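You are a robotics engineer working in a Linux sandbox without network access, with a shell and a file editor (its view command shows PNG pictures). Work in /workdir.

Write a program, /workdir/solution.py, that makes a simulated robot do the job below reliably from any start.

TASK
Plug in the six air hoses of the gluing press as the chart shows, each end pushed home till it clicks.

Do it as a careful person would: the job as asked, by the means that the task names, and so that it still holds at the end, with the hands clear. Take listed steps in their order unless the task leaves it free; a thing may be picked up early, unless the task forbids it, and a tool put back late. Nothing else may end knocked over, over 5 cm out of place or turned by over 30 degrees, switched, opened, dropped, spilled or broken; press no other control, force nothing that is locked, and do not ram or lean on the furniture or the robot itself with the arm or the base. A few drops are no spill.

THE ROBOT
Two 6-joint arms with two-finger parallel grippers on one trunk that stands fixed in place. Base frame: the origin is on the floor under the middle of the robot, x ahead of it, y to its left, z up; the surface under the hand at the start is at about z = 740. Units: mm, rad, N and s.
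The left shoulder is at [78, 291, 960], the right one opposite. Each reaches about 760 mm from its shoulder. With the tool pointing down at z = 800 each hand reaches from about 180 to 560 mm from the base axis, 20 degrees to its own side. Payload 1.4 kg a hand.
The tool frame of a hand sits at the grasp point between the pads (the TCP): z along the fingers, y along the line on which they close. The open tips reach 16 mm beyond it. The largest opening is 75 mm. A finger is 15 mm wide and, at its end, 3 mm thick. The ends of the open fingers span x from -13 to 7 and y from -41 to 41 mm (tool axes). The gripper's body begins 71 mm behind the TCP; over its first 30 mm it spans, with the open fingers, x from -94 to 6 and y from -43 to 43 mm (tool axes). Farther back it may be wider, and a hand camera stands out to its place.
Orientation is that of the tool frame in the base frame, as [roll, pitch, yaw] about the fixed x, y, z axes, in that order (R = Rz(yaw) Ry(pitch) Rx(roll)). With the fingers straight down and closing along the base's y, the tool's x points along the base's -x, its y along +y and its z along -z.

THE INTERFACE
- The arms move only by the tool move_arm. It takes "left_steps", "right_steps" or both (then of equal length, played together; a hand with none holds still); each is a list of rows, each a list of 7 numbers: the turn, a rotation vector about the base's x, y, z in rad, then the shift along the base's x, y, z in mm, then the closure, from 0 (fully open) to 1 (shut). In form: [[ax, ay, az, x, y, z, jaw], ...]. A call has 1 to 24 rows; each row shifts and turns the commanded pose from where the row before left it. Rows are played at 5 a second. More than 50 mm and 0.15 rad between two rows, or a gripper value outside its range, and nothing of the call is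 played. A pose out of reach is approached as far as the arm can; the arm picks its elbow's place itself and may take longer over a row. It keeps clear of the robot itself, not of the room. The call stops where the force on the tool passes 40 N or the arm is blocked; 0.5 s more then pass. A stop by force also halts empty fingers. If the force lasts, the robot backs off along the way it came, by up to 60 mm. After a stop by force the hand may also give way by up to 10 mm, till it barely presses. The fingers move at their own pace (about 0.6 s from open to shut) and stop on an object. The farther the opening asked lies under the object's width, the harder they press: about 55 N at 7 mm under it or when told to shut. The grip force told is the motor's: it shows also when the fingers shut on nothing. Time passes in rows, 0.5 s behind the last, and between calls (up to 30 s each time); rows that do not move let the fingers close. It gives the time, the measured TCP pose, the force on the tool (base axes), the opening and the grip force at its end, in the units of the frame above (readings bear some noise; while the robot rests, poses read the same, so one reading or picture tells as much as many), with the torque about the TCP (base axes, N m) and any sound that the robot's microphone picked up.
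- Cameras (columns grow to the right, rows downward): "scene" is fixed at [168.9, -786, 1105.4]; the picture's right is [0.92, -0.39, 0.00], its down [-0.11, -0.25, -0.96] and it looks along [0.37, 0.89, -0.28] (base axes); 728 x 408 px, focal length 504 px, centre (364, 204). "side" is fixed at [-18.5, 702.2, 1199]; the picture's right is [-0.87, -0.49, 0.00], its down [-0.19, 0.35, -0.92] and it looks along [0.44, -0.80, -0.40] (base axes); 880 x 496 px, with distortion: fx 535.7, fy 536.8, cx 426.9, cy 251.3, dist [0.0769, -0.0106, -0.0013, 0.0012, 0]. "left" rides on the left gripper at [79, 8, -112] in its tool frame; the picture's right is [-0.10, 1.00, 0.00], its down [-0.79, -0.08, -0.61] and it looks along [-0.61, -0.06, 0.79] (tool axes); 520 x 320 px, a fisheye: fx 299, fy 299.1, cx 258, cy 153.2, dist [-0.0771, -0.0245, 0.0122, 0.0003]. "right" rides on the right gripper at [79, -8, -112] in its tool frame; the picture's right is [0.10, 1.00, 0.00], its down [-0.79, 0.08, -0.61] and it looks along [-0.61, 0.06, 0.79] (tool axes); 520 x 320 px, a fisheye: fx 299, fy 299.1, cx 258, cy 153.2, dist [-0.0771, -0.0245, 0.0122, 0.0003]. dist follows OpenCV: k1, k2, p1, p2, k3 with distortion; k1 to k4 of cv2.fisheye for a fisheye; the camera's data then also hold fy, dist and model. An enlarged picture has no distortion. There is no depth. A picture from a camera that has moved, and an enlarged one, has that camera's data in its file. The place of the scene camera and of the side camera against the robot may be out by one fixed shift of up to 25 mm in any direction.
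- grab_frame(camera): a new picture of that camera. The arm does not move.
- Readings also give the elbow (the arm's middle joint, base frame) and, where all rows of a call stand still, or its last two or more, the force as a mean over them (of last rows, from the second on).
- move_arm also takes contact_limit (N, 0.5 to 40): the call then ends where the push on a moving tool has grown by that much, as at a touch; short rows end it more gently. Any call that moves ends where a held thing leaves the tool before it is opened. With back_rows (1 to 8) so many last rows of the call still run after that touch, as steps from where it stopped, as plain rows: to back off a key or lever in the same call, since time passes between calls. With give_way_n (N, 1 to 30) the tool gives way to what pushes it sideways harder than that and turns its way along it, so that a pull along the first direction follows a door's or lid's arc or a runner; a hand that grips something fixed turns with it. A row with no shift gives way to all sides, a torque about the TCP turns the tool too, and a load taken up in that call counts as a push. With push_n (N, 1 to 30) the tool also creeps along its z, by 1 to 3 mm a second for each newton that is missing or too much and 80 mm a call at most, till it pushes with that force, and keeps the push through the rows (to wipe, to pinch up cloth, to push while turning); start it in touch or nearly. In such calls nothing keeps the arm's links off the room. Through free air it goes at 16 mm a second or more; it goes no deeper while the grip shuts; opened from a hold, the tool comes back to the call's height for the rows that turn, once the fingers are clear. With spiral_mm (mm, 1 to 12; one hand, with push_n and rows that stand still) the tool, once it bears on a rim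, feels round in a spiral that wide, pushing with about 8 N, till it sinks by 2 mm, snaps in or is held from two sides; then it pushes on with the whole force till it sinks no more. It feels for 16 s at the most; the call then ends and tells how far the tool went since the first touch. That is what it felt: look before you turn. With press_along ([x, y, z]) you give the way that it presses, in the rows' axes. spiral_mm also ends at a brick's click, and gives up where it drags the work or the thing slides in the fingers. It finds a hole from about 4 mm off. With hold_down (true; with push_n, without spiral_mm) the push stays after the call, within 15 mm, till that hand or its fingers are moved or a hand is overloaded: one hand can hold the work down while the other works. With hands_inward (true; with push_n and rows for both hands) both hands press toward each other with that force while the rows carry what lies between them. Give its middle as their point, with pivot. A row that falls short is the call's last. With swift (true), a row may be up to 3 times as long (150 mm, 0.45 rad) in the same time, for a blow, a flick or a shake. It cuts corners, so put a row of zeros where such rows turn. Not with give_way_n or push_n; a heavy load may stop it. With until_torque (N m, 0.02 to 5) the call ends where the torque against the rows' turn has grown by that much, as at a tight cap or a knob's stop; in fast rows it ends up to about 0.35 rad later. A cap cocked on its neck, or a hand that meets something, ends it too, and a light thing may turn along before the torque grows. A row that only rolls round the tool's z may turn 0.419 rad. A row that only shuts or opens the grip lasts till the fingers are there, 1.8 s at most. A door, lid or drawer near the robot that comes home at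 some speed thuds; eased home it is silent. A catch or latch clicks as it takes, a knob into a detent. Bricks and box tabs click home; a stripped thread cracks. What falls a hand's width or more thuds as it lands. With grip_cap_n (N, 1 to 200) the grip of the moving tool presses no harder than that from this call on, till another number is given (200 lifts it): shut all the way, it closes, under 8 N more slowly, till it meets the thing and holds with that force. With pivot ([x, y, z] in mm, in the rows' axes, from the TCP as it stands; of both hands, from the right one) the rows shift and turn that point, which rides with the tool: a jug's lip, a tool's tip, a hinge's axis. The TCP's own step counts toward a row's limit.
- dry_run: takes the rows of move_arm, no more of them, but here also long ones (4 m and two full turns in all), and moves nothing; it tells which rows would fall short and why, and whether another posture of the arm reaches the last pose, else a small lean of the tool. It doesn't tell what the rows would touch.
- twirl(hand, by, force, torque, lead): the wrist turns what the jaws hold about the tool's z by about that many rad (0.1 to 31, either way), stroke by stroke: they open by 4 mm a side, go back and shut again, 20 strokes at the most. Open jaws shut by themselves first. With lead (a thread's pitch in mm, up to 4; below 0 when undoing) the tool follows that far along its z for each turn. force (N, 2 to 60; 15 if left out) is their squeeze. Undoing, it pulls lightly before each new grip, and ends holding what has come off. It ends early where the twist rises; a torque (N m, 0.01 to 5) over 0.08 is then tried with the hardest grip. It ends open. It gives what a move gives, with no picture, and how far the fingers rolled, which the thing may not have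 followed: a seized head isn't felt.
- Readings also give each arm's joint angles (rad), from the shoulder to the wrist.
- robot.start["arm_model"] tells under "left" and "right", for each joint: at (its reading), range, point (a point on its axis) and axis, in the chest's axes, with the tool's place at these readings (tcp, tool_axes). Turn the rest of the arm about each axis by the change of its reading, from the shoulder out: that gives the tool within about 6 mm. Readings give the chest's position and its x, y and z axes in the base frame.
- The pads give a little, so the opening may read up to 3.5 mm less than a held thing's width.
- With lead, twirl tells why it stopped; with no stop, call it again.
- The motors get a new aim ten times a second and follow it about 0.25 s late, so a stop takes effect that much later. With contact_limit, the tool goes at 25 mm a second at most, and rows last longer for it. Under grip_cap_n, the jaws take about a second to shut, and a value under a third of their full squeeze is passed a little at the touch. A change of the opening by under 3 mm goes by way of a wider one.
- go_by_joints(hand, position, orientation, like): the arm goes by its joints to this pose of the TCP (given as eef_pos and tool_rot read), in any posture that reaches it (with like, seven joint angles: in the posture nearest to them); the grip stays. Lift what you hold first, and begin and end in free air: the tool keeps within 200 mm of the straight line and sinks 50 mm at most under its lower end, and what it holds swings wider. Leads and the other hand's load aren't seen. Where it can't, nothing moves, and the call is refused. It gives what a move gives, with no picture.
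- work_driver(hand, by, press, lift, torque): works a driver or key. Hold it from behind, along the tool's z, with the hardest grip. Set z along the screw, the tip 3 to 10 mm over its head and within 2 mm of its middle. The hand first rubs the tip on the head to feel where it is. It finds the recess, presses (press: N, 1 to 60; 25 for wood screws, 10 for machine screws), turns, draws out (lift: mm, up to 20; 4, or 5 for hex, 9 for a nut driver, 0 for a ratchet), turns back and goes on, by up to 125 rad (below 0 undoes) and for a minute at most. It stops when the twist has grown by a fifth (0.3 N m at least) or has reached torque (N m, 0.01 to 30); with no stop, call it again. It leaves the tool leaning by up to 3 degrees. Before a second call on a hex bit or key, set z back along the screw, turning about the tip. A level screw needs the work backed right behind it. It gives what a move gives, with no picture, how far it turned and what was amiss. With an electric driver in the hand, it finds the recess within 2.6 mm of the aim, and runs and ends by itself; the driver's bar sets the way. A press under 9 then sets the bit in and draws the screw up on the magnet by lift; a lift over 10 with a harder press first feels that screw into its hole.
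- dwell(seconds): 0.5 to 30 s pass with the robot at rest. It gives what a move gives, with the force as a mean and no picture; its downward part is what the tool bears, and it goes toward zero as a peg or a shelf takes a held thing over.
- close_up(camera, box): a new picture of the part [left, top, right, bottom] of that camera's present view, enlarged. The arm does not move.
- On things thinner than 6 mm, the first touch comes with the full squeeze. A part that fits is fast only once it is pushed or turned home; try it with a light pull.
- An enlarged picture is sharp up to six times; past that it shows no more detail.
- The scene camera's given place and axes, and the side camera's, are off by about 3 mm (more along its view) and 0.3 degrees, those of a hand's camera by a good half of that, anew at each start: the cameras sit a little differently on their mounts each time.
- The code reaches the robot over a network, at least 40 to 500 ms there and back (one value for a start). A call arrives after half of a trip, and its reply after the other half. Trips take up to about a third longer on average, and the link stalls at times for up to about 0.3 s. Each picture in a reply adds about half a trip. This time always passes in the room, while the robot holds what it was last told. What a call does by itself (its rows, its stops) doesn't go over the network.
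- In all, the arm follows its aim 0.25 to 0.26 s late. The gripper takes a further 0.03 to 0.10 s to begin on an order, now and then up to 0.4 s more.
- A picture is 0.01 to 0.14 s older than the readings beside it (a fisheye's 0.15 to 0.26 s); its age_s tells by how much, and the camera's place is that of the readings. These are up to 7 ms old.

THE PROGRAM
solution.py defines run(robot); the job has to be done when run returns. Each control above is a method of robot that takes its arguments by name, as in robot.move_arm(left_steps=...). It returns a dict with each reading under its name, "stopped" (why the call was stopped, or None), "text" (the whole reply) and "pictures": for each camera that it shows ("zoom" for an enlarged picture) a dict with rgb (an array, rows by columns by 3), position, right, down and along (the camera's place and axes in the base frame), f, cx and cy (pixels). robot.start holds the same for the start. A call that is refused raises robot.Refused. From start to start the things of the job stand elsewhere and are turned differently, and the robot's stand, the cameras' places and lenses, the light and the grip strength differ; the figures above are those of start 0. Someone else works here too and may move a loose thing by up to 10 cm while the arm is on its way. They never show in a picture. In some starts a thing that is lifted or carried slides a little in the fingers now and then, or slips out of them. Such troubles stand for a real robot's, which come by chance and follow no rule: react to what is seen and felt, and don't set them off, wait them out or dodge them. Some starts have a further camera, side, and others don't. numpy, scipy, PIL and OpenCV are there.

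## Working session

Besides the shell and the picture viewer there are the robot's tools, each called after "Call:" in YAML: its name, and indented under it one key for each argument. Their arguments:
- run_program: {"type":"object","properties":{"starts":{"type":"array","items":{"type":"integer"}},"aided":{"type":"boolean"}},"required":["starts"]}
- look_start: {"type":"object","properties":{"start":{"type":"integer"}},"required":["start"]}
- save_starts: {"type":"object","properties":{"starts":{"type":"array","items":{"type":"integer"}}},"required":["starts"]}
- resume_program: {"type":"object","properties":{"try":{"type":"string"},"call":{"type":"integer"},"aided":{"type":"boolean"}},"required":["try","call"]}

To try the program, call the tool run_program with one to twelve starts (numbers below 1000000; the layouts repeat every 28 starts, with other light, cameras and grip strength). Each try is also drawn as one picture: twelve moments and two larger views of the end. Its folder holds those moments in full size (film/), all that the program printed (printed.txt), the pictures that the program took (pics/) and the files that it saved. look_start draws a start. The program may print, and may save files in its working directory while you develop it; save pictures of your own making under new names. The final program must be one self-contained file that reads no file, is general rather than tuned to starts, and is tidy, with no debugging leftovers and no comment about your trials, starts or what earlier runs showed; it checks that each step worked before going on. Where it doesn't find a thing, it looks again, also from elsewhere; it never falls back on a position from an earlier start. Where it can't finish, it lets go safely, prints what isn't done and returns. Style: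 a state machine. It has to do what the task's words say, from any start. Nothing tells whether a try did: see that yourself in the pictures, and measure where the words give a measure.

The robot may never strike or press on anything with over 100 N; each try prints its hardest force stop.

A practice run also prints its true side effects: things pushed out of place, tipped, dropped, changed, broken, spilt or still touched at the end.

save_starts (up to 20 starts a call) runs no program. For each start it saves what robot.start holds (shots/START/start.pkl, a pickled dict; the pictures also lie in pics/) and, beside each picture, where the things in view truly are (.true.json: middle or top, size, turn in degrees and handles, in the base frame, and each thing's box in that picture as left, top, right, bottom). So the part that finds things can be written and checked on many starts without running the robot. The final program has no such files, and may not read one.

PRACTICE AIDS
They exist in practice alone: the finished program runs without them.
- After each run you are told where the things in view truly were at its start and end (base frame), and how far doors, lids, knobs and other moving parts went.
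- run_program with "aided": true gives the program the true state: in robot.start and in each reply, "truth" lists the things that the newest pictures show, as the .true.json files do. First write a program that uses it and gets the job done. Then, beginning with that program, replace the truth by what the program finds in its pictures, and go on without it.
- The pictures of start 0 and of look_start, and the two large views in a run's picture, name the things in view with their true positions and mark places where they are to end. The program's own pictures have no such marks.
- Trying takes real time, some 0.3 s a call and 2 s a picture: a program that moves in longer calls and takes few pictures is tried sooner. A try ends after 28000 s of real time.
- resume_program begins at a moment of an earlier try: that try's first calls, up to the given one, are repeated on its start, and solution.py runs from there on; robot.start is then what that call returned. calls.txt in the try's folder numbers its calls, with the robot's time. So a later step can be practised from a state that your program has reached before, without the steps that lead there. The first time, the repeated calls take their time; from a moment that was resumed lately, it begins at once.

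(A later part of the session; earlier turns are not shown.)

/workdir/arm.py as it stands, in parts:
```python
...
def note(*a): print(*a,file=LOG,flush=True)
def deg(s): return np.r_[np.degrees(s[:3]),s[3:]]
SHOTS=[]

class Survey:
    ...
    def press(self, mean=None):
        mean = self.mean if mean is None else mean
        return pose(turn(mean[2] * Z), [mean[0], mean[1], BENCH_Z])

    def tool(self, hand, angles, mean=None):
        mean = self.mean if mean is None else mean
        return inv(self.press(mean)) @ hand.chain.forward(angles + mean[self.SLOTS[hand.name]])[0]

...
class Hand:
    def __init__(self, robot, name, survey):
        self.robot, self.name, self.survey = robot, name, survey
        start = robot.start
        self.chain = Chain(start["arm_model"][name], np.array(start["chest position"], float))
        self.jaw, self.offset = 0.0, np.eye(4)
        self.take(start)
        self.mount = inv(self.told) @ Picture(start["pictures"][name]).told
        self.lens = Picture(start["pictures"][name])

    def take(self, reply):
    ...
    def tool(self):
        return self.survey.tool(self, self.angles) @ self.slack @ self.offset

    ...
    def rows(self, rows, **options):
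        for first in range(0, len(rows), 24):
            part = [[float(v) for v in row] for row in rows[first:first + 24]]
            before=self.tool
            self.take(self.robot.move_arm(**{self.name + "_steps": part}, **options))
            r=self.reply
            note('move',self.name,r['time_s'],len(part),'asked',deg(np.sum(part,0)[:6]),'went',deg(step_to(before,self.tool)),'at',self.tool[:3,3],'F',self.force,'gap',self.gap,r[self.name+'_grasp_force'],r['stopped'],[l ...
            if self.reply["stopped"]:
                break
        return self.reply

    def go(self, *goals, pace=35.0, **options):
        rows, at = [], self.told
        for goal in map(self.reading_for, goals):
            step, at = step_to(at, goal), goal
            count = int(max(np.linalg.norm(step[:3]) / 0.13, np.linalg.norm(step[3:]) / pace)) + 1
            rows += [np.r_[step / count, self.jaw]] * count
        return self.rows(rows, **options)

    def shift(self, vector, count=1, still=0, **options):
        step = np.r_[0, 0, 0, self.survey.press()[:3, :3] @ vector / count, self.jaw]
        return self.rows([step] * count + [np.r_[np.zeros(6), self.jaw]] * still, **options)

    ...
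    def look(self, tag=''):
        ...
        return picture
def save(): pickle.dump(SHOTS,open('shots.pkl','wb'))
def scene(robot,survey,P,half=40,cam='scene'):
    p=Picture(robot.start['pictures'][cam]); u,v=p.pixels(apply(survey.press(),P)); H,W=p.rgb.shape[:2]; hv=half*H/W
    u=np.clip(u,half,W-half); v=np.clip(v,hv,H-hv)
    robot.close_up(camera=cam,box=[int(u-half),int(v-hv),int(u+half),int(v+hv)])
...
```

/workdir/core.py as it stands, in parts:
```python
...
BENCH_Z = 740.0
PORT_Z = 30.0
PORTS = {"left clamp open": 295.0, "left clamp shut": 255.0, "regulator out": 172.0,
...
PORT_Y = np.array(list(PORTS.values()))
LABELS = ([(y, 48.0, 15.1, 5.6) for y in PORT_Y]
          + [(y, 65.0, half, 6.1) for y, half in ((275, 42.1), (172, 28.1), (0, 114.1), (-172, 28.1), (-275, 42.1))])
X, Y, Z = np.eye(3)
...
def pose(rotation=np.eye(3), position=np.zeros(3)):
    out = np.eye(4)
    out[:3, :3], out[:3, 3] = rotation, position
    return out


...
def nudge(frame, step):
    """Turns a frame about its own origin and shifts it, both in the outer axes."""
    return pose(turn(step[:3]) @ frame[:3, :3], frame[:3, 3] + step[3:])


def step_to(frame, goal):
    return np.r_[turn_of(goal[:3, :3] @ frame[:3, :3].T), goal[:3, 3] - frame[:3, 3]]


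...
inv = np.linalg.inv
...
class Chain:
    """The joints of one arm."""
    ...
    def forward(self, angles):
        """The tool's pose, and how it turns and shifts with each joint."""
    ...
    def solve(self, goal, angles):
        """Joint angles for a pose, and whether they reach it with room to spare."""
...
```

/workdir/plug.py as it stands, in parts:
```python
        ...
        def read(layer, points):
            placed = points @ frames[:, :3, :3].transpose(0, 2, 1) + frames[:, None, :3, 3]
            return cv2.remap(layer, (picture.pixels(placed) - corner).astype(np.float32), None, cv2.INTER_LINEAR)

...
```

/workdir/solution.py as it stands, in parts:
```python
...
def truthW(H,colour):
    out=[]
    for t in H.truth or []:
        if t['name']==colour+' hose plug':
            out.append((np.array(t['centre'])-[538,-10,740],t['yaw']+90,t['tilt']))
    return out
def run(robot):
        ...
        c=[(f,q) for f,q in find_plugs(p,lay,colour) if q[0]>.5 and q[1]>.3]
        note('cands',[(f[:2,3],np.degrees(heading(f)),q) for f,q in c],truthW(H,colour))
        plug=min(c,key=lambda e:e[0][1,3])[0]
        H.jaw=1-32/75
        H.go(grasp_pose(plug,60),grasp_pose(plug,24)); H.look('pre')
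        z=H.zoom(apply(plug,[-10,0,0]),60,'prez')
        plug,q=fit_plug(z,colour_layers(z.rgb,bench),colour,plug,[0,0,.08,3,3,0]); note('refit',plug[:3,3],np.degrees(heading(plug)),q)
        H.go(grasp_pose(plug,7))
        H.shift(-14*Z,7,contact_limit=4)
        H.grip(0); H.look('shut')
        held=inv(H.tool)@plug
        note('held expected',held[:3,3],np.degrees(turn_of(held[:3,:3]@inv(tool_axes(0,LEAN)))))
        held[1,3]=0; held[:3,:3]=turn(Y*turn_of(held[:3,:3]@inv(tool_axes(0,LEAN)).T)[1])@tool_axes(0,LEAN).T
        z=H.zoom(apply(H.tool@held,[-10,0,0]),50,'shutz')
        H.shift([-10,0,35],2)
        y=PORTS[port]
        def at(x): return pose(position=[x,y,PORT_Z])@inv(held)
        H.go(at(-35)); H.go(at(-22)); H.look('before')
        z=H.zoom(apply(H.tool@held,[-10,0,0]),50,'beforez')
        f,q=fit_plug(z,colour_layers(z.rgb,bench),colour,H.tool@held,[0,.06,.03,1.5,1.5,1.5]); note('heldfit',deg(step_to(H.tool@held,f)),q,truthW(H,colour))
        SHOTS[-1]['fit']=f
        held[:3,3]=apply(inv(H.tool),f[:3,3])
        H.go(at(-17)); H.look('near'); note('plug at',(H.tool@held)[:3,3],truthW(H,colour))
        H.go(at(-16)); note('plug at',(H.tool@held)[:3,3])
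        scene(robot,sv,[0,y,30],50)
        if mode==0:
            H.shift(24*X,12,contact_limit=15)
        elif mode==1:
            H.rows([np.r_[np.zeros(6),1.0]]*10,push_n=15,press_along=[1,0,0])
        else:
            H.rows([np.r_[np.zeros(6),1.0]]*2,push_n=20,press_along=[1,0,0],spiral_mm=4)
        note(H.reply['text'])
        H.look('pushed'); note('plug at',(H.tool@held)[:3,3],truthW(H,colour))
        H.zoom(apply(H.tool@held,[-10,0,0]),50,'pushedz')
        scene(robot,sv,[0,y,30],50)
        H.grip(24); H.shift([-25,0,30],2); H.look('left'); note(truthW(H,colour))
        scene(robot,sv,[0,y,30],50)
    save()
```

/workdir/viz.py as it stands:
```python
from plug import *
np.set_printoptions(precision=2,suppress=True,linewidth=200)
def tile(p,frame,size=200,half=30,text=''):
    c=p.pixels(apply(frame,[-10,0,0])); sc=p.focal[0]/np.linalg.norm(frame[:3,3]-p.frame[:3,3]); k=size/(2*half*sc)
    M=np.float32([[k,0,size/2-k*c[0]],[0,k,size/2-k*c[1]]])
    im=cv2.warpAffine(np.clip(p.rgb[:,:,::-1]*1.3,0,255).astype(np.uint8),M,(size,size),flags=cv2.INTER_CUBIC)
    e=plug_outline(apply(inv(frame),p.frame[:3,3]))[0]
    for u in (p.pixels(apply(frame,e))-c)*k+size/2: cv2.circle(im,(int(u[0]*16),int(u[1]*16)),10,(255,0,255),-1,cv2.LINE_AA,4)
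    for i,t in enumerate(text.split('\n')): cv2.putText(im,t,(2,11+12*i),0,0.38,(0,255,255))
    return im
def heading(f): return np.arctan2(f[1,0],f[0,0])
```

View /workdir/tmp/a.png

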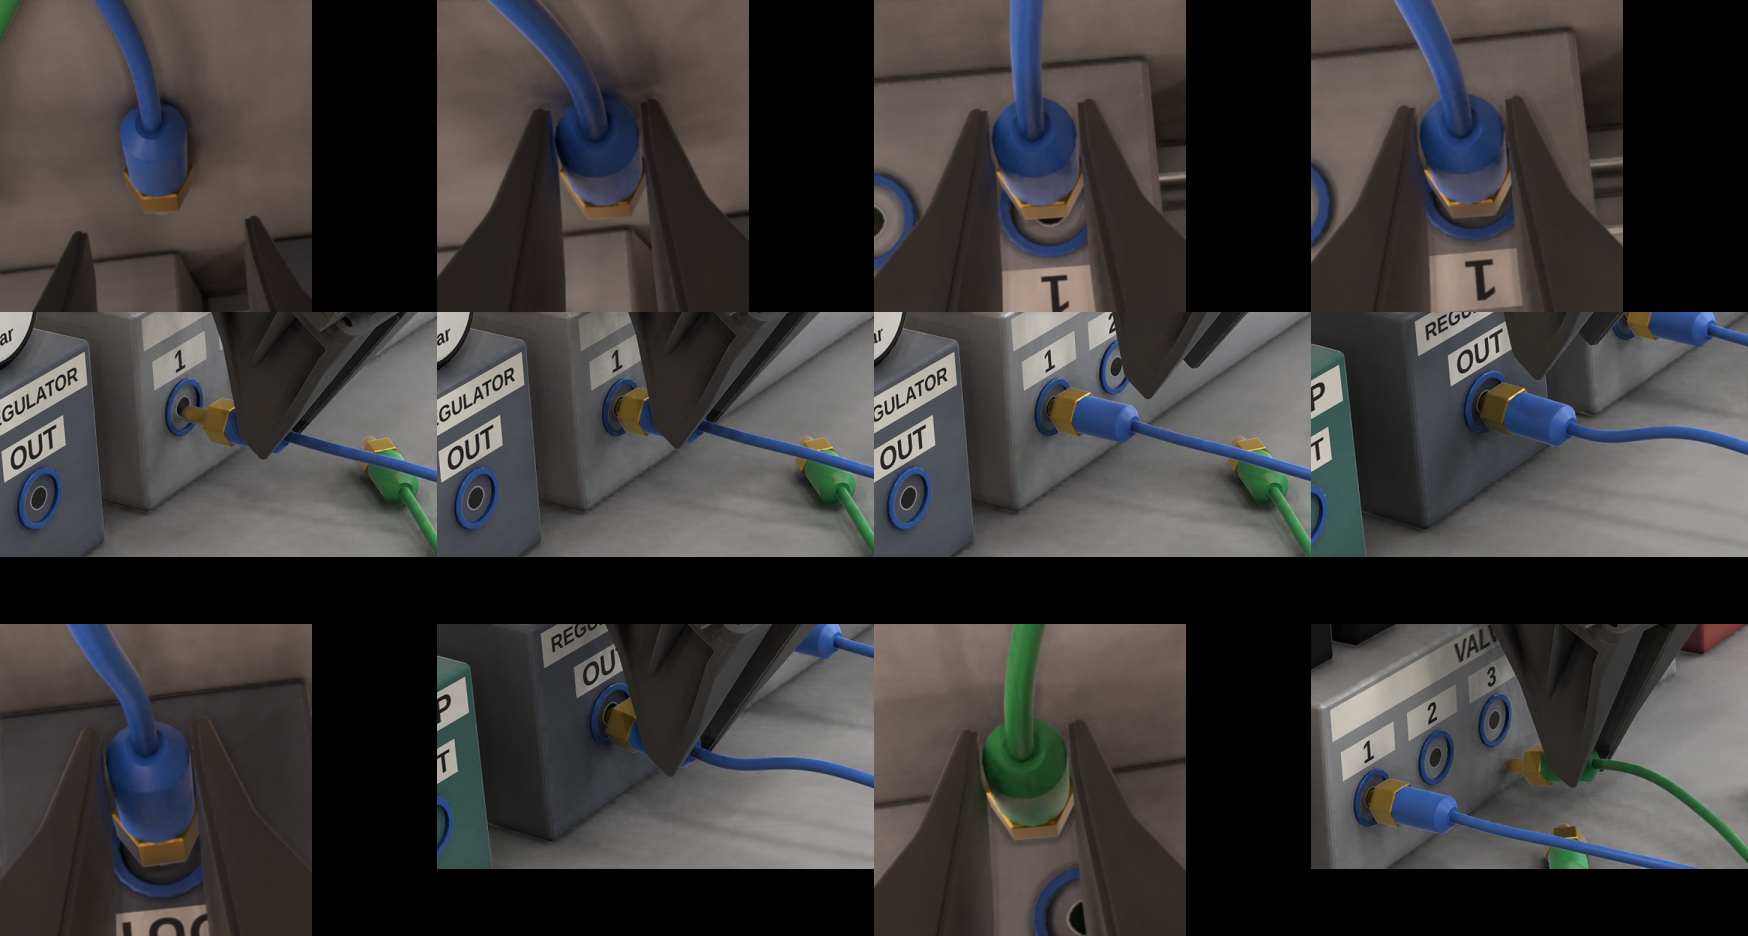

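```bash
cd /workdir && sed -i 's/^PORT_Z = 30.0/PORT_Z = 32.0/; s/(y, 48.0, 15.1, 5.6)/(y, 50.0, 15.1, 5.6)/; s/(y, 65.0, half, 6.1)/(y, 67.0, half, 6.1)/' core.py && python3 - <<'EOF'
s=open('arm.py').read()
s=s.replace("""            r=self.reply
            note(""","""            r=self.reply
            for row in part: self.cmd=nudge(self.cmd,np.array(row[:6]))
            MOVES.append(dict(hand=self.name,cmd=self.cmd,told=self.told,angles=self.angles,force=self.force,torque=r[self.name+'_ft_torque'],stopped=r['stopped'],tag=getattr(self,'tag',''),options=options))
            note(""")
s=s.replace("SHOTS=[]","SHOTS=[]; MOVES=[]").replace("        self.take(start)\n","        self.take(start); self.cmd=self.told\n")
s=s.replace("def save(): pickle.dump(SHOTS,open('shots.pkl','wb'))","def save(): pickle.dump(SHOTS,open('shots.pkl','wb')); pickle.dump(MOVES,open('moves.pkl','wb'))")
s=s.replace("""r['stopped'],[l for l in r['text'].split('\\n') if not l.startswith(('left_','right_','chest','time_s','left joints','right joints'))]""","""[l[:70] for l in r['text'].split('\\n') if not l.startswith(('left_','right_','chest','time_s','left joints','right joints'))]""")
open('arm.py','w').write(s)
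s=open('solution.py').read()
a=s.index("        if mode==0:"); b=s.index("        H.look('pushed')")
s=s[:a]+"""        H.tag='push '+port
        goal=H.told.copy(); goalW=H.tool
        ax=sv.press()[:3,0]
        for k in range(11):
            st=step_to(H.told,goal); st[3:]-=ax*(st[3:]@ax); st[3:]+=ax*(8 if k==0 else 3.5)
            H.rows([np.r_[st/2,1.0]]*2+[np.r_[np.zeros(6),1.0]]*2)
            note('   plug at',(H.tool@held)[:3,3],'dev',deg(step_to(goalW,H.tool)),truthW(H,colour),[k for k in H.reply if not k.startswith(('left','right'))])
            if 'click' in H.reply['text'] or H.reply['stopped'] or np.linalg.norm(H.force)>34: break
        note(H.reply['text'])
        H.look('pressed'); note(truthW(H,colour))
        H.go(H.tool@pose()) 
        back=step_to(H.cmd,H.told)-off
        H.rows([np.r_[back/4,1.0]]*4)
        H.tag=''
"""+s[b:]
s=s.replace("        scene(robot,sv,[0,y,30],50)\n        H.tag","        off=step_to(H.cmd,H.told)\n        H.tag").replace("H.shift(-14*Z,7,contact_limit=4)","H.shift(-14*Z,7,contact_limit=4); H.cmd=H.told")
s=s.replace("[538,-10,740]","[536,-10,740]")
open('solution.py','w').write(s)
EOF
cat solution.py | sed -n 36,75p
```

```text
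        H.shift([-10,0,35],2)
        y=PORTS[port]
        def at(x): return pose(position=[x,y,PORT_Z])@inv(held)
        H.go(at(-35)); H.go(at(-22)); H.look('before')
        z=H.zoom(apply(H.tool@held,[-10,0,0]),50,'beforez')
        f,q=fit_plug(z,colour_layers(z.rgb,bench),colour,H.tool@held,[0,.06,.03,1.5,1.5,1.5]); note('heldfit',deg(step_to(H.tool@held,f)),q,truthW(H,colour))
        SHOTS[-1]['fit']=f
        held[:3,3]=apply(inv(H.tool),f[:3,3])
        H.go(at(-17)); H.look('near'); note('plug at',(H.tool@held)[:3,3],truthW(H,colour))
        H.go(at(-16)); note('plug at',(H.tool@held)[:3,3])
        off=step_to(H.cmd,H.told)
        H.tag='push '+port
        goal=H.told.copy(); goalW=H.tool
        ax=sv.press()[:3,0]
        for k in range(11):
            st=step_to(H.told,goal); st[3:]-=ax*(st[3:]@ax); st[3:]+=ax*(8 if k==0 else 3.5)
            H.rows([np.r_[st/2,1.0]]*2+[np.r_[np.zeros(6),1.0]]*2)
            note('   plug at',(H.tool@held)[:3,3],'dev',deg(step_to(goalW,H.tool)),truthW(H,colour),[k for k in H.reply if not k.startswith(('left','right'))])
            if 'click' in H.reply['text'] or H.reply['stopped'] or np.linalg.norm(H.force)>34: break
        note(H.reply['text'])
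        H.look('pressed'); note(truthW(H,colour))
        H.go(H.tool@pose()) 
        back=step_to(H.cmd,H.told)-off
        H.rows([np.r_[back/4,1.0]]*4)
        H.tag=''
        H.look('pushed'); note('plug at',(H.tool@held)[:3,3],truthW(H,colour))
        H.zoom(apply(H.tool@held,[-10,0,0]),50,'pushedz')
        scene(robot,sv,[0,y,30],50)
        H.grip(24); H.shift([-25,0,30],2); H.look('left'); note(truthW(H,colour))
        scene(robot,sv,[0,y,30],50)
    save()
```

Call:
run_program:
  starts: [23]
  aided: true

```text
start 23: the program ran to its end; ended at 146 s after 118 calls; force stops 0; side effects: none; picture: runs/009_start23/film.png
truly, at the start (base frame, mm): yellow air hose middle [274.0, 159.0, 744.0]; yellow hose plug middle [390.0, 226.0, 747.0], turned -71.0 degrees; yellow hose plug middle [401.0, 172.0, 747.0], turned -70.0 degrees; blue air hose middle [339.0, 146.0, 747.0]; blue hose plug middle [470.0, 170.0, 747.0], turned -97.0 degrees; blue hose plug middle [459.0, 116.0, 747.0], turned -98.0 degrees; green air hose middle [345.0, 111.0, 743.0]; green hose plug middle [464.0, 59.0, 747.0], turned -124.0 degrees; green hose plug middle [434.0, 14.0, 747.0], turned -123.0 degrees; black air hose middle [300.0, -65.0, 743.0]; black hose plug middle [427.0, -37.0, 747.0], turned -90.0 degrees; black hose plug middle [428.0, -91.0, 747.0], turned -90.0 degrees; red air hose middle [277.0, -244.0, 745.0]; red hose plug middle [385.0, -169.0, 747.0], turned -65.0 degrees; red hose plug middle [402.0, -219.0, 747.0], turned -65.0 degrees; white air hose middle [337.0, -274.0, 743.0]
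truly, at the end (base frame, mm): yellow air hose middle [283.0, 150.0, 744.0]; yellow hose plug middle [390.0, 226.0, 747.0], turned -71.0 degrees; yellow hose plug middle [409.0, 173.0, 747.0], turned -57.0 degrees; blue air hose middle [403.0, 109.0, 762.0]; blue hose plug middle [526.0, 162.0, 772.0], turned -90.0 degrees; blue hose plug middle [526.0, 85.0, 772.0], turned -90.0 degrees; green air hose middle [396.0, 79.0, 749.0]; green hose plug middle [478.0, 48.0, 747.0], turned -145.0 degrees; green hose plug middle [526.0, 9.0, 772.0], turned -90.0 degrees; black air hose middle [300.0, -65.0, 743.0]; black hose plug middle [427.0, -37.0, 747.0], turned -90.0 degrees; black hose plug middle [428.0, -91.0, 747.0], turned -90.0 degrees; red air hose middle [277.0, -244.0, 745.0]; red hose plug middle [385.0, -169.0, 747.0], turned -65.0 degrees; red hose plug middle [402.0, -219.0, 747.0], turned -65.0 degrees; white air hose middle [337.0, -274.0, 743.0]
```

```bash
cd /workdir && grep -v '^ sight' runs/009_start23/log.txt | grep -v -E '^(left_|right_|chest|time_s|left joints)' | sed 's/array//g; s/np.float64//g' | awk '/heldfit/{p=1} /^cands/{p=0} p' | sed -E "s/\['pictures.*//; s/\['time_s.*//; s/move left //; s/  +/ /g" | cut -c1-250
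```

```text
heldfit [-0.01 -1.41 0.58 4.02 1.2 -0.41] [0.5 0.27 0.59 0.09] [(([-66., 180., 7.]), -11.0, 90), (([-31., 94., 32.]), 0.0, 90)]
21.1 1 asked [-0.31 0.11 0.17 3.07 0.25 0.72] went [-0.13 0.29 0.3 3.86 0.57 1.1 ] at [-42.83 94.15 43.22] F [-2.2 1.8 0.8] gap 14.8 51.9 [] {}
plug at [-16.23 95.15 32.18] [(([-66., 180., 7.]), -12.0, 90), (([-28., 95., 33.]), 0.0, 90)]
22.8 1 asked [-0.14 -0.2 -0.02 0.18 -0.11 -0.23] went [-0. 0. 0. -0.22 0. 0.1 ] at [-43.05 93.91 43.17] F [ 1. -0.7 -0.5] gap 14.8 51.8 [] {}
plug at [-16.45 95.16 32.28]
24.5 4 asked [ 0. 0. 0. 8. -0.02 0. ] went [-0.01 0.13 0.07 6.97 0.36 0.07] at [-36.08 94.27 43.24] F [-2.2 1.1 0.8] gap 14.8 52.3 [] {}
 plug at [-9.5 95.55 32.29] dev [-0.01 0.13 0.07 6.97 0.36 0.07] [(([-66., 180., 7.]), -12.0, 90), (([-28., 95., 33.]), 0.0, 90)] ['stopped', 'text', 'time_s', 'chest position', 'chest axes', 'truth', 'pictures']
26.2 4 asked [ 0. -0.11 -0.07 3.5 -0.43 -0.1 ] went [ 0.21 0.3 0. 2.23 0.9 -0.95] at [-33.85 95.18 42.29] F [-5. 1.8 2.1] gap 14.8 52.2 [] {}
 plug at [-7.34 96.49 31.2 ] dev [ 0.2 0.42 0.08 9.19 1.26 -0.88] [(([-66., 180., 7.]), -12.0, 90), (([-28., 95., 33.]), 0.0, 90)] ['stopped', 'text', 'time_s', 'chest position', 'chest axes', 'truth', 'pictures']
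27.9 4 asked [-0.22 -0.4 -0.07 3.5 -1.33 0.9 ] went [ 0.09 0.11 0.07 1.21 -0.2 0.1 ] at [-32.65 94.98 42.39] F [-5.9 2. 4.2] gap 14.8 51.8 [] {}
 plug at [-6.15 96.34 31.25] dev [ 0.29 0.54 0.15 10.4 1.06 -0.78] [(([-66., 180., 7.]), -12.0, 90), (([-28., 95., 33.]), 0.0, 90)] ['stopped', 'text', 'time_s', 'chest position', 'chest axes', 'truth', 'pictures']
29.5 4 asked [-0.3 -0.52 -0.15 3.5 -1.14 0.8 ] went [ 0.12 -0.16 -0.29 2.2 -0.12 0.07] at [-30.45 94.86 42.46] F [-6.9 2.4 4.3] gap 14.8 51.8 [] {}
 plug at [-3.92 96.11 31.39] dev [ 0.4 0.38 -0.14 12.6 0.94 -0.71] [(([-66., 180., 7.]), -12.0, 90), (([-28., 95., 33.]), 0.0, 90)] ['stopped', 'text', 'time_s', 'chest position', 'chest axes', 'truth', 'pictures']
31.2 4 asked [-0.43 -0.34 0.14 3.5 -1.04 0.7 ] went [ 0. -0. 0.11 1.01 0.28 -0.21] at [-29.44 95.14 42.25] F [-5.9 -0.2 6.2] gap 14.8 51.3 [] {}
 plug at [-2.91 96.44 31.19] dev [ 0.41 0.38 -0.03 13.6 1.22 -0.92] [(([-66., 180., 7.]), -12.0, 90), (([-28., 95., 33.]), 0.0, 90)] ['stopped', 'text', 'time_s', 'chest position', 'chest axes', 'truth', 'pictures']
32.9 4 asked [-0.43 -0.34 0.03 3.5 -1.34 0.9 ] went [ 0.08 0.29 -0.04 1.16 -0.09 -0.57] at [-28.28 95.04 41.68] F [-7.3 0.1 10.8] gap 14.8 52.2 [] {}
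 plug at [-1.81 96.35 30.49] dev [ 0.49 0.67 -0.07 14.77 1.13 -1.49] [(([-66., 180., 7.]), -12.0, 90), (([-28., 95., 33.]), 0.0, 90)] ['stopped', 'text', 'time_s', 'chest position', 'chest axes', 'truth', 'pictures']
34.5 4 asked [-0.52 -0.63 0.07 3.5 -1.25 1.5 ] went [-0.09 0.11 0.04 0.51 -0.01 0.3 ] at [-27.77 95.03 41.98] F [-10.9 2.4 8.5] gap 14.8 52.1 [] {}
 plug at [-1.32 96.34 30.73] dev [ 0.4 0.78 -0.02 15.27 1.12 -1.19] [(([-66., 180., 7.]), -12.0, 90), (([-28., 95., 33.]), 0.0, 90)] ['stopped', 'text', 'time_s', 'chest position', 'chest axes', 'truth', 'pictures']
36.2 4 asked [-0.44 -0.74 0.03 3.5 -1.25 1.2 ] went [-0.13 0. 0.07 0.68 0.19 -0.21] at [-27.09 95.23 41.77] F [-11. 2.5 9.6] gap 14.8 52.0 [] {}
 plug at [-0.64 96.54 30.52] dev [ 0.27 0.78 0.04 15.96 1.31 -1.4 ] [(([-66., 180., 7.]), -12.0, 90), (([-28., 95., 33.]), 0.0, 90)] ['stopped', 'text', 'time_s', 'chest position', 'chest axes', 'truth', 'pictures']
37.8 4 asked [-0.31 -0.74 -0.03 3.5 -1.45 1.4 ] went [-0.13 -0.52 0.12 2.51 -0.5 -0.37] at [-24.58 94.73 41.4 ] F [-9.6 2.8 7.8] gap 14.8 52.4 ['heard: snap'] {}
 plug at [ 1.97 96.07 30.38] dev [ 0.14 0.27 0.16 18.47 0.81 -1.77] [(([-66., 180., 7.]), -12.0, 90), (([-28., 95., 33.]), 0.0, 90)] ['stopped', 'text', 'time_s', 'chest position', 'chest axes', 'heard', 'truth', 'pictures']
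39.5 4 asked [-0.17 -0.23 -0.16 3.5 -0.96 1.7 ] went [ 0.11 0.19 -0.36 1.79 0.18 0.19] at [-22.79 94.9 41.59] F [-11. 2. 10.8] gap 14.8 51.7 [] {}
 plug at [ 3.73 96.11 30.49] dev [ 0.26 0.45 -0.19 20.25 0.99 -1.58] [(([-66., 180., 7.]), -12.0, 90), (([-28., 95., 33.]), 0.0, 90)] ['stopped', 'text', 'time_s', 'chest position', 'chest axes', 'truth', 'pictures']
41.2 4 asked [-0.3 -0.4 0.2 3.5 -1.16 1.5 ] went [ 0.17 0.35 -0.02 0.28 -0.1 0.13] at [-22.52 94.81 41.72] F [-15. 4.1 9.6] gap 14.8 52.6 [] {}
 plug at [ 3.94 96.04 30.47] dev [ 0.43 0.8 -0.21 20.53 0.89 -1.45] [(([-66., 180., 7.]), -12.0, 90), (([-28., 95., 33.]), 0.0, 90)] ['stopped', 'text', 'time_s', 'chest position', 'chest axes', 'truth', 'pictures']
[(([-65., 180., 7.]), -9.0, 90), (([-10., 95., 32.]), 0.0, 90)]
42.9 1 asked [ 0. 0. -0. 0. 0. 0.] went [0. 0. 0. 0. 0. 0.] at [-24.43 94.09 42.12] F [-14. 5.7 8.9] gap 14.8 51.9 [] {}
44.5 4 asked [ 3.61 5.2 -0.18 -22.27 12.36 -11.9 ] went [-0.09 -0. -0.07 -1.49 0.41 0.01] at [-25.91 94.5 42.13] F [-4.2 1.7 3. ] gap 14.8 51.6 [] {}
plug at [ 1.9 95.36 30.79] [(([-65., 180., 7.]), -9.0, 90), (([-10., 95., 32.]), 0.0, 91)]
47.6 1 asked [0. 0. 0. 0. 0. 0.] went [-0. -0.11 -0. 1. -0.9 0.57] at [-23.56 93.3 42.61] F [-0.6 1.2 0.8] gap 24.4 0.1 [] {}
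48.8 2 asked [ 0. 0. 0. -25. -0.07 30. ] went [ -0.04 0.06 -0.25 -24.43 -0.38 28.19] at [-47.99 92.93 70.81] F [ 2.7 -0.6 -0.8] gap 24.4 0.1 [] {}
[(([-65., 180., 7.]), -9.0, 90), (([-10., 95., 32.]), 0.0, 91)]
51.9 5 asked [ 0.04 18.07 0.08 -70.18 116.01 48.63] went [ -0.32 17.97 1.07 -71.83 116.61 50.79] at [-119.43 212.37 120.25] F [-0.4 0.1 -0.3] gap 74.7 0.1 [] {}
heldfit [ 0.01 -1.39 0.55 3.13 1.18 -0.53] [0.57 0.26 0.58 0.14] [(([-32., 173., 32.]), 0.0, 90), (([-10., 95., 32.]), 0.0, 91)]
68.8 1 asked [-0.04 0.13 -0.4 2.64 -1.1 0.43] went [ 0.12 0.24 -0.18 3.29 -0.83 1.21] at [-42.76 171.13 43.64] F [ 0.5 -0.9 -0.2] gap 14.7 51.8 [] {}
plug at [-16.83 172.61 32.27] [(([-29., 172., 33.]), 0.0, 90), (([-10., 95., 32.]), 0.0, 91)]
70.5 1 asked [-0.19 -0.2 -0.23 0.78 -0.45 -0.31] went [ 0. 0.11 -0.11 -0.3 -0.27 -0.78] at [-43.51 171.04 42.42] F [-1.7 -0.1 0.3] gap 14.7 51.4 [] {}
plug at [-17.14 172.29 31.44]
72.3 4 asked [0. 0. 0. 8. 0.03 0. ] went [-0. -0.11 0.41 8.06 0.1 -0.24] at [-35.45 171.14 42.18] F [-1.5 0.4 -0.8] gap 14.7 52.0 [] {}
 plug at [ -9.07 172.57 31.25] dev [-0. -0.11 0.41 8.06 0.1 -0.24] [(([-29., 172., 33.]), 0.0, 90), (([-10., 95., 32.]), 0.0, 91)] ['stopped', 'text', 'time_s', 'chest position', 'chest axes', 'truth', 'pictures']
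74.0 4 asked [ 0. 0.11 -0.41 3.5 -0.16 0.2 ] went [ 0.18 0.31 -0.68 1.65 0.84 -0.08] at [-33.8 171.98 42.1 ] F [-4.8 1. 2.5] gap 14.7 52.0 [] {}
 plug at [ -7.46 173.14 31.03] dev [ 0.18 0.2 -0.27 9.71 0.94 -0.32] [(([-29., 172., 33.]), 0.0, 90), (([-10., 95., 32.]), 0.0, 91)] ['stopped', 'text', 'time_s', 'chest position', 'chest axes', 'truth', 'pictures']
75.6 4 asked [-0.22 -0.17 0.27 3.5 -1.05 0.3 ] went [ 0.18 0.28 0.15 2.89 -0.32 -0.07] at [-30.91 171.66 42.03] F [-4.3 2.1 3.7] gap 14.7 51.6 [] {}
 plug at [ -4.63 172.93 30.84] dev [ 0.36 0.49 -0.12 12.6 0.62 -0.39] [(([-29., 172., 33.]), 0.0, 90), (([-10., 95., 32.]), 0.0, 91)] ['stopped', 'text', 'time_s', 'chest position', 'chest axes', 'truth', 'pictures']
77.3 4 asked [-0.39 -0.45 0.12 3.5 -0.74 0.4 ] went [-0.18 0. 0.03 1.39 0.07 -0.31] at [-29.52 171.73 41.72] F [-7.7 0.8 6.1] gap 14.7 52.1 [] {}
 plug at [ -3.24 172.97 30.52] dev [ 0.18 0.49 -0.09 13.99 0.69 -0.7 ] [(([-29., 172., 33.]), 0.0, 90), (([-10., 95., 32.]), 0.0, 91)] ['stopped', 'text', 'time_s', 'chest position', 'chest axes', 'truth', 'pictures']
78.9 4 asked [-0.22 -0.46 0.1 3.5 -0.83 0.7 ] went [ 0.08 0.12 0.07 0.9 -0.23 -0.09] at [-28.62 171.5 41.63] F [-10. 1.9 8.9] gap 14.7 51.9 [] {}
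 plug at [ -2.37 172.79 30.38] dev [ 0.26 0.6 -0.02 14.89 0.46 -0.79] [(([-29., 172., 33.]), 0.0, 90), (([-10., 95., 32.]), 0.0, 91)] ['stopped', 'text', 'time_s', 'chest position', 'chest axes', 'truth', 'pictures']
80.6 4 asked [-0.3 -0.57 0.02 3.5 -0.63 0.8 ] went [-0.13 0.23 0.01 1.18 0.4 -0.28] at [-27.44 171.9 41.36] F [-10.6 1.7 12.1] gap 14.7 51.7 [] {}
 plug at [ -1.24 173.17 30. ] dev [ 0.14 0.83 -0.01 16.07 0.86 -1.06] [(([-29., 172., 33.]), 0.0, 90), (([-10., 95., 32.]), 0.0, 91)] ['stopped', 'text', 'time_s', 'chest position', 'chest axes', 'truth', 'pictures']
82.2 4 asked [-0.18 -0.8 0.02 3.5 -1.03 1.1 ] went [-0. -0.23 -0. 1.42 -0.13 -0.22] at [-26.02 171.77 41.13] F [-10.3 1.2 10.5] gap 14.7 52.0 [] {}
 plug at [ 0.22 173.04 29.88] dev [ 0.13 0.61 -0.01 17.49 0.73 -1.29] [(([-29., 172., 33.]), 0.0, 90), (([-10., 95., 32.]), 0.0, 91)] ['stopped', 'text', 'time_s', 'chest position', 'chest axes', 'truth', 'pictures']
83.9 4 asked [-0.18 -0.57 0.02 3.5 -0.92 1.3 ] went [ 0.04 -0.23 0.09 2.93 -0.72 0.06] at [-23.09 171.05 41.19] F [-11.6 3.1 8.5] gap 14.7 52.0 ['heard: snap'] {}
 plug at [ 3.2 172.37 30.04] dev [ 0.18 0.38 0.08 20.42 0.01 -1.23] [(([-29., 172., 33.]), 0.0, 90), (([-10., 95., 32.]), 0.0, 91)] ['stopped', 'text', 'time_s', 'chest position', 'chest axes', 'heard', 'truth', 'pictures']
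85.5 4 asked [-0.22 -0.34 -0.08 3.5 -0.21 1.2 ] went [ 0.07 0.07 -0.21 0.29 0.47 -0.5 ] at [-22.8 171.53 40.69] F [-13.9 1.6 12.6] gap 14.7 52.3 [] {}
 plug at [ 3.48 172.76 29.51] dev [ 0.25 0.44 -0.13 20.71 0.49 -1.73] [(([-29., 172., 33.]), 0.0, 90), (([-10., 95., 32.]), 0.0, 91)] ['stopped', 'text', 'time_s', 'chest position', 'chest axes', 'truth', 'pictures']
87.2 4 asked [-0.3 -0.4 0.13 3.5 -0.71 1.7 ] went [0.18 0.8 0.1 0.43 0.2 0.1 ] at [-22.37 171.73 40.79] F [-16.7 3.4 14.8] gap 14.7 51.6 [] {}
 plug at [ 3.75 173.04 29.25] dev [ 0.43 1.24 -0.04 21.14 0.69 -1.63] [(([-29., 172., 33.]), 0.0, 90), (([-10., 95., 32.]), 0.0, 91)] ['stopped', 'text', 'time_s', 'chest position', 'chest axes', 'truth', 'pictures']
88.9 4 asked [-0.49 -1.2 0.04 3.5 -0.91 1.7 ] went [-0.27 -0.22 -0.1 0.19 0.09 -0.54] at [-22.18 171.81 40.26] F [-18.8 2.5 16.3] gap 14.7 52.0 [] {}
 plug at [ 3.99 173.03 28.81] dev [ 0.16 1.02 -0.14 21.33 0.78 -2.17] [(([-29., 172., 33.]), 0.0, 90), (([-10., 95., 32.]), 0.0, 91)] ['stopped', 'text', 'time_s', 'chest position', 'chest axes', 'truth', 'pictures']
[(([-10., 172., 32.]), 0.0, 91), (([-10., 95., 32.]), 0.0, 91)]
90.5 1 asked [-0. -0. -0. -0. -0. 0.] went [ 0. -0. -0. -0.08 -0. -0.09] at [-23.42 171.24 41.39] F [-16.6 1.5 15.3] gap 14.7 51.8 [] {}
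92.2 4 asked [ 2.71 5.82 -0.36 -21.63 8.26 -11.7 ] went [ 0.18 0.52 -0.08 -1.14 0.24 0.36] at [-24.55 171.48 41.75] F [-5.8 1.6 5.1] gap 14.7 52.1 [] {}
plug at [ 2.66 172.46 29.91] [(([-10., 172., 32.]), 0.0, 91), (([-10., 95., 32.]), 0.0, 91)]
95.2 1 asked [0. 0. 0. 0. 0. 0.] went [-0.09 -0.4 -0.02 1.45 -0.92 0.04] at [-21.98 170.35 41.57] F [-1.2 -0.3 2.1] gap 24.7 0.0 [] {}
96.4 2 asked [ 0. 0. 0. -25. -0.11 30. ] went [ -0.19 -0.43 -0.25 -22.86 0.2 27.34] at [-44.84 170.55 68.91] F [ 1.6 -1.5 -0.9] gap 24.7 0.1 [] {}
[(([-10., 172., 32.]), 0.0, 91), (([-10., 95., 32.]), 0.0, 91)]
99.4 5 asked [ -0.75 19.71 -0.17 -77.03 -115.65 49.65] went [ -0.16 18.84 0.49 -77. -110.84 54.4 ] at [-121.36 61.95 122.06] F [-1.3 1.6 -0.4] gap 75.2 0.1 [] {}
heldfit [ 0.01 -0.56 -1.65 0.91 -0.03 0.15] [0.44 0.3 0.56 0.1 ] [(([-60., 59., 7.]), -51.0, 90), (([-31., 18., 33.]), 0.0, 90)]
116.8 1 asked [-0.11 0.14 -0.25 3.75 1.74 -0.68] went [ 0.29 0.02 0.14 3.34 3.31 -0.87] at [-42.32 20.7 42.26] F [-2.3 1.6 0.8] gap 14.6 51.7 [] {}
plug at [-17.14 21.05 31.59] [(([-60., 59., 7.]), -51.0, 90), (([-27., 22., 31.]), 0.0, 90)]
118.5 1 asked [-0.38 0.07 -0.39 1.16 -1.79 0.52] went [-0.23 0.19 -0.35 2.06 -2.04 0.86] at [-40.08 18.81 42.8 ] F [ 0.5 -1.3 0.4] gap 14.6 52.1 [] {}
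plug at [-15.12 18.82 32.36]
120.2 4 asked [0. 0. 0. 8. 0.03 0. ] went [ 0.07 0.26 -0.21 6.06 0.18 -0.54] at [-34.02 18.99 42.26] F [-4.5 1.9 3.4] gap 14.6 51.9 [] {}
 plug at [-9.11 18.92 31.71] dev [ 0.07 0.26 -0.21 6.06 0.18 -0.54] [(([-60., 59., 7.]), -51.0, 90), (([-27., 22., 31.]), 0.0, 90)] ['stopped', 'text', 'time_s', 'chest position', 'chest axes', 'truth', 'pictures']
122.0 4 asked [-0.09 -0.23 0.22 3.5 -0.26 0.5 ] went [-0.01 0.41 -0.1 1.65 0.29 0.13] at [-32.37 19.28 42.39] F [-5.2 2.2 3.3] gap 14.6 51.8 [] {}
 plug at [-7.53 19.16 31.66] dev [ 0.06 0.67 -0.32 7.71 0.47 -0.41] [(([-60., 59., 7.]), -51.0, 90), (([-27., 22., 31.]), 0.0, 90)] ['stopped', 'text', 'time_s', 'chest position', 'chest axes', 'truth', 'pictures']
123.6 4 asked [-0.09 -0.63 0.34 3.5 -0.55 0.4 ] went [ 0.05 -0.29 0.21 1.9 -0.24 -0.41] at [-30.46 19.04 41.98] F [-4.8 1.1 6.2] gap 14.6 51.7 [] {}
 plug at [-5.57 19.02 31.37] dev [ 0.1 0.38 -0.11 9.61 0.23 -0.83] [(([-60., 59., 7.]), -51.0, 90), (([-27., 22., 31.]), 0.0, 90)] ['stopped', 'text', 'time_s', 'chest position', 'chest axes', 'truth', 'pictures']
125.2 4 asked [-0.13 -0.34 0.12 3.5 -0.34 0.8 ] went [ 0.48 0.4 -0. 1.38 0.08 -0.12] at [-29.08 19.12 41.86] F [-8.9 3.3 7.1] gap 14.6 52.2 [] {}
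 plug at [-4.27 19.2 31.08] dev [ 0.58 0.78 -0.11 10.99 0.31 -0.94] [(([-60., 59., 7.]), -51.0, 90), (([-27., 22., 31.]), 0.0, 90)] ['stopped', 'text', 'time_s', 'chest position', 'chest axes', 'truth', 'pictures']
126.9 4 asked [-0.6 -0.74 0.11 3.5 -0.44 1. ] went [-0.17 -0.4 0.07 1.21 0.48 -0.15] at [-27.88 19.61 41.71] F [-8.2 0. 7.3] gap 14.6 51.9 [] {}
 plug at [-2.99 19.68 31.1 ] dev [ 0.41 0.38 -0.03 12.2 0.79 -1.09] [(([-60., 59., 7.]), -51.0, 90), (([-27., 22., 31.]), 0.0, 90)] ['stopped', 'text', 'time_s', 'chest position', 'chest axes', 'truth', 'pictures']
128.6 4 asked [-0.43 -0.34 0.03 3.5 -0.93 1.1 ] went [-0.14 0.18 0.01 0.88 0.26 0.08] at [-27. 19.87 41.79] F [-11.3 3.5 8. ] gap 14.6 52.4 [] {}
 plug at [-2.14 19.92 31.11] dev [ 0.27 0.56 -0.02 13.08 1.05 -1.01] [(([-60., 59., 7.]), -51.0, 90), (([-27., 22., 31.]), 0.0, 90)] ['stopped', 'text', 'time_s', 'chest position', 'chest axes', 'truth', 'pictures']
130.3 4 asked [-0.3 -0.52 0.03 3.51 -1.23 1. ] went [ 0.08 0.12 -0.15 0.47 0.2 -0.19] at [-26.53 20.07 41.6 ] F [-10.5 0.9 9.8] gap 14.6 52.1 [] {}
 plug at [-1.7 20.07 30.86] dev [ 0.35 0.69 -0.17 13.55 1.25 -1.2 ] [(([-60., 59., 7.]), -51.0, 90), (([-27., 22., 31.]), 0.0, 90)] ['stopped', 'text', 'time_s', 'chest position', 'chest axes', 'truth', 'pictures']
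131.9 4 asked [-0.39 -0.63 0.19 3.51 -1.43 1.2 ] went [-0.09 0.01 0.04 2.89 -0.15 0.27] at [-23.63 19.91 41.87] F [-11.5 1.9 7.2] gap 14.6 51.5 ['heard: snap'] {}
 plug at [ 1.2 19.92 31.13] dev [ 0.26 0.69 -0.13 16.44 1.1 -0.93] [(([-60., 59., 7.]), -51.0, 90), (([-27., 22., 31.]), 0.0, 90)] ['stopped', 'text', 'time_s', 'chest position', 'chest axes', 'heard', 'truth', 'pictures']
133.6 4 asked [-0.3 -0.63 0.15 3.51 -1.31 0.9 ] went [ 0. -0. 0.13 1.67 -0.32 -0.49] at [-21.96 19.59 41.38] F [-13.8 3.8 9.2] gap 14.6 52.4 [] {}
 plug at [ 2.87 19.65 30.64] dev [ 0.26 0.69 -0.01 18.11 0.78 -1.42] [(([-60., 59., 7.]), -51.0, 90), (([-27., 22., 31.]), 0.0, 90)] ['stopped', 'text', 'time_s', 'chest position', 'chest axes', 'truth', 'pictures']
135.3 4 asked [-0.3 -0.63 0.02 3.5 -1.01 1.4 ] went [ 0.44 -0.12 0.06 0.13 0.42 -0.55] at [-21.84 20.01 40.83] F [-12.9 0.6 12.8] gap 14.6 52.4 [] {}
 plug at [ 3.02 20.18 30.15] dev [ 0.7 0.57 0.05 18.24 1.2 -1.97] [(([-60., 59., 7.]), -51.0, 90), (([-27., 22., 31.]), 0.0, 90)] ['stopped', 'text', 'time_s', 'chest position', 'chest axes', 'truth', 'pictures']
137.0 4 asked [-0.73 -0.52 -0.06 3.51 -1.41 2. ] went [-0.14 0.13 -0.16 0.67 0.28 0.38] at [-21.16 20.29 41.21] F [-16.9 4.4 13.7] gap 14.6 52.2 [] {}
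 plug at [ 3.67 20.36 30.47] dev [ 0.56 0.7 -0.11 18.91 1.48 -1.59] [(([-60., 59., 7.]), -51.0, 90), (([-27., 22., 31.]), 0.0, 90)] ['stopped', 'text', 'time_s', 'chest position', 'chest axes', 'truth', 'pictures']
[(([-58., 58., 7.]), -55.0, 90), (([-10., 19., 32.]), 0.0, 91)]
138.7 1 asked [ 0. 0. -0. -0. -0. -0.] went [-0. 0.12 0. 0. -0.13 -0.11] at [-24. 18.07 41.77] F [-15.9 4.2 11.9] gap 14.6 51.5 [] {}
140.3 4 asked [ 3.96 5.96 -1.27 -23.94 10.57 -12. ] went [-0. 0.53 -0.39 -2.04 -0.63 0.46] at [-26.04 17.44 42.23] F [-4.1 -0.9 8.4] gap 14.6 52.3 [] {}
plug at [ 0.63 18.15 31.06] [(([-58., 58., 7.]), -55.0, 90), (([-10., 19., 32.]), 0.0, 91)]
143.2 1 asked [0. 0. 0. 0. 0. 0.] went [-0.31 -0.05 0.15 1.88 1.35 -1.72] at [-22.22 19.7 40.31] F [-1.9 1.8 0.8] gap 24.7 0.0 [] {}
144.5 2 asked [ 0. 0. 0. -25. -0.17 30. ] went [ -0.27 -0.23 -0.55 -22.62 -3.2 28.14] at [-44.84 16.5 68.45] F [ 1.8 -2.6 -1.1] gap 24.7 0.2 [] {}
[(([-58., 58., 7.]), -55.0, 90), (([-10., 19., 32.]), 0.0, 91)]
```

```bash
cd /workdir && cat > t_stiff.py <<'EOF'
from core import *
import pickle
np.set_printoptions(precision=2,suppress=True,linewidth=200)
d=pickle.load(open('shots/23/start.pkl','rb'))
ch=Chain(d['arm_model']['left'],np.array(d['chest position']))
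M=pickle.load(open('runs/009_start23/moves.pkl','rb'))
for tag in ('push valve 1','push regulator out','push valve 3'):
    A=[];B=[]
    for m in M:
        if m['tag']!=tag: continue
        f,J=ch.forward(m['angles']); slack=inv(f)@m['told']
        q,_=ch.solve(m['cmd']@inv(slack),m['angles'])
        q=q+np.linalg.solve(ch.forward(q)[1],step_to(ch.forward(q)[0],m['cmd']@inv(slack)))
        tau=J.T@np.r_[np.array(m['torque'])*1000,m['force']]/1000
        A.append(q-m['angles']);B.append(tau)
        if tag=='push valve 1': print(np.degrees(A[-1]),tau,m['force'],m['torque'])
    A=np.array(A);B=np.array(B)
    print(tag,'k',[np.polyfit(A[:,j],-B[:,j],1).round(2) for j in range(6)])
print(ch.axes,ch.points,ch.limits,m['angles'],J)
EOF
python3 t_stiff.py
```

```text
[-0.2   0.01  0.35 -0.99 -0.51 -0.12] [-0.01  0.03  0.67  0.42  0.05 -0.02] [-2.2  1.1  0.8] [-0.01, -0.01, 0.02]
[-0.14 -0.    0.36 -1.46 -0.5  -0.13] [ 0.29 -0.16  1.26  0.81  0.05 -0.05] [-5.   1.8  2.1] [0.0, -0.08, 0.03]
[-0.19  0.09  0.32 -2.15 -0.62 -0.3 ] [ 0.36 -1.06  0.88  0.7   0.11 -0.01] [-5.9  2.   4.2] [-0.03, -0.15, 0.07]
[-0.21  0.11  0.35 -2.64 -0.72 -0.06] [ 0.41 -0.93  1.25  0.91  0.13 -0.05] [-6.9  2.4  4.3] [0.0, -0.16, 0.06]
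[-0.28  0.29  0.03 -2.98 -0.91  0.03] [ 1.34 -2.19 -0.13  0.25 -0.09  0.01] [-5.9 -0.2  6.2] [0.07, -0.19, 0.05]
[-0.33  0.24  0.13 -3.81 -1.    0.15] [ 1.51 -4.18 -1.07  0.    0.01  0.  ] [-7.3  0.1 10.8] [0.06, -0.23, 0.05]
[-0.38  0.36  0.1  -4.77 -1.01  0.14] [ 1.27 -2.32  1.26  1.2   0.04 -0.07] [-10.9   2.4   8.5] [0.05, -0.2, 0.07]
[-0.36  0.47  0.04 -5.63 -0.94  0.06] [ 1.17 -2.87  0.93  1.06  0.17 -0.05] [-11.    2.5   9.6] [0.08, -0.27, 0.14]
[-0.36  0.39 -0.07 -5.76 -1.08 -0.05] [ 0.81 -2.08  1.2   1.15  0.11 -0.09] [-9.6  2.8  7.8] [0.04, -0.08, 0.06]
[-0.33  0.4  -0.25 -6.01 -1.02  0.21] [ 1.4  -3.43  0.53  0.94  0.08 -0.02] [-11.    2.   10.8] [0.07, -0.16, 0.13]
[-0.39  0.51 -0.32 -6.89 -0.95  0.37] [ 1.33 -2.08  2.59  2.07  0.06 -0.07] [-15.    4.1   9.6] [0.03, -0.12, 0.14]
[-0.39  0.51 -0.32 -6.89 -0.95  0.37] [ 0.4  -1.77  2.77  2.12  0.34 -0.15] [-14.    5.7   8.9] [0.02, -0.13, 0.13]
[-0.21  0.13 -0.01 -0.56 -0.41  0.01] [ 0.14 -0.73  0.68  0.55  0.15 -0.08] [-4.2  1.7  3. ] [0.04, -0.12, 0.02]
push valve 1 k [array([240.86,   0.42]), array([255.06,   0.63]), array([92.92, -1.07]), array([11.39, -0.16]), array([-0.69, -0.1 ]), array([5.57, 0.05])]
push regulator out k [array([283.29,  -0.74]), array([464.73,   0.51]), array([-12.68,  -1.14]), array([10.22, -0.36]), array([ 8.04, -0.02]), array([3.92, 0.  ])]
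push valve 3 k [array([314.47,  -0.05]), array([223.98,   1.85]), array([ 1.51, -0.45]), array([11.93, -0.11]), array([9.61, 0.05]), array([12.79,  0.08])]
[[ 0.    0.   -1.  ]
 [ 0.48  0.88  0.  ]
 [ 0.48  0.88  0.  ]
 [ 0.48  0.88  0.  ]
 [ 0.88 -0.48  0.01]
 [-0.01 -0.    1.  ]] [[  59.9  299.9  919.1]
 [  77.5  290.3  960. ]
 [ 124.   265.1 1218.6]
 [ 344.6  145.2 1242.8]
 [ 379.7  126.1 1169.1]
 [ 345.2  145.  1133.5]] [[-2.58  3.02]
 [-1.54  2.06]
 [ 0.03  3.05]
 [-1.54  1.54]
 [ 0.03  3.11]
 [-2.06  2.06]] [0.69 0.73 1.61 0.2  1.96 0.55] [[   0.      0.62    0.62    0.62    0.65   -0.65]
 [   0.      0.79    0.79    0.79   -0.51    0.03]
 [  -1.      0.     -0.     -0.      0.57    0.76]
 [-296.89 -136.14 -274.8  -170.05   81.67   -1.19]
 [-446.    106.76  215.51  133.36  142.53  -43.93]
 [  -0.   -514.12 -317.6  -103.34   34.21    0.87]]
```

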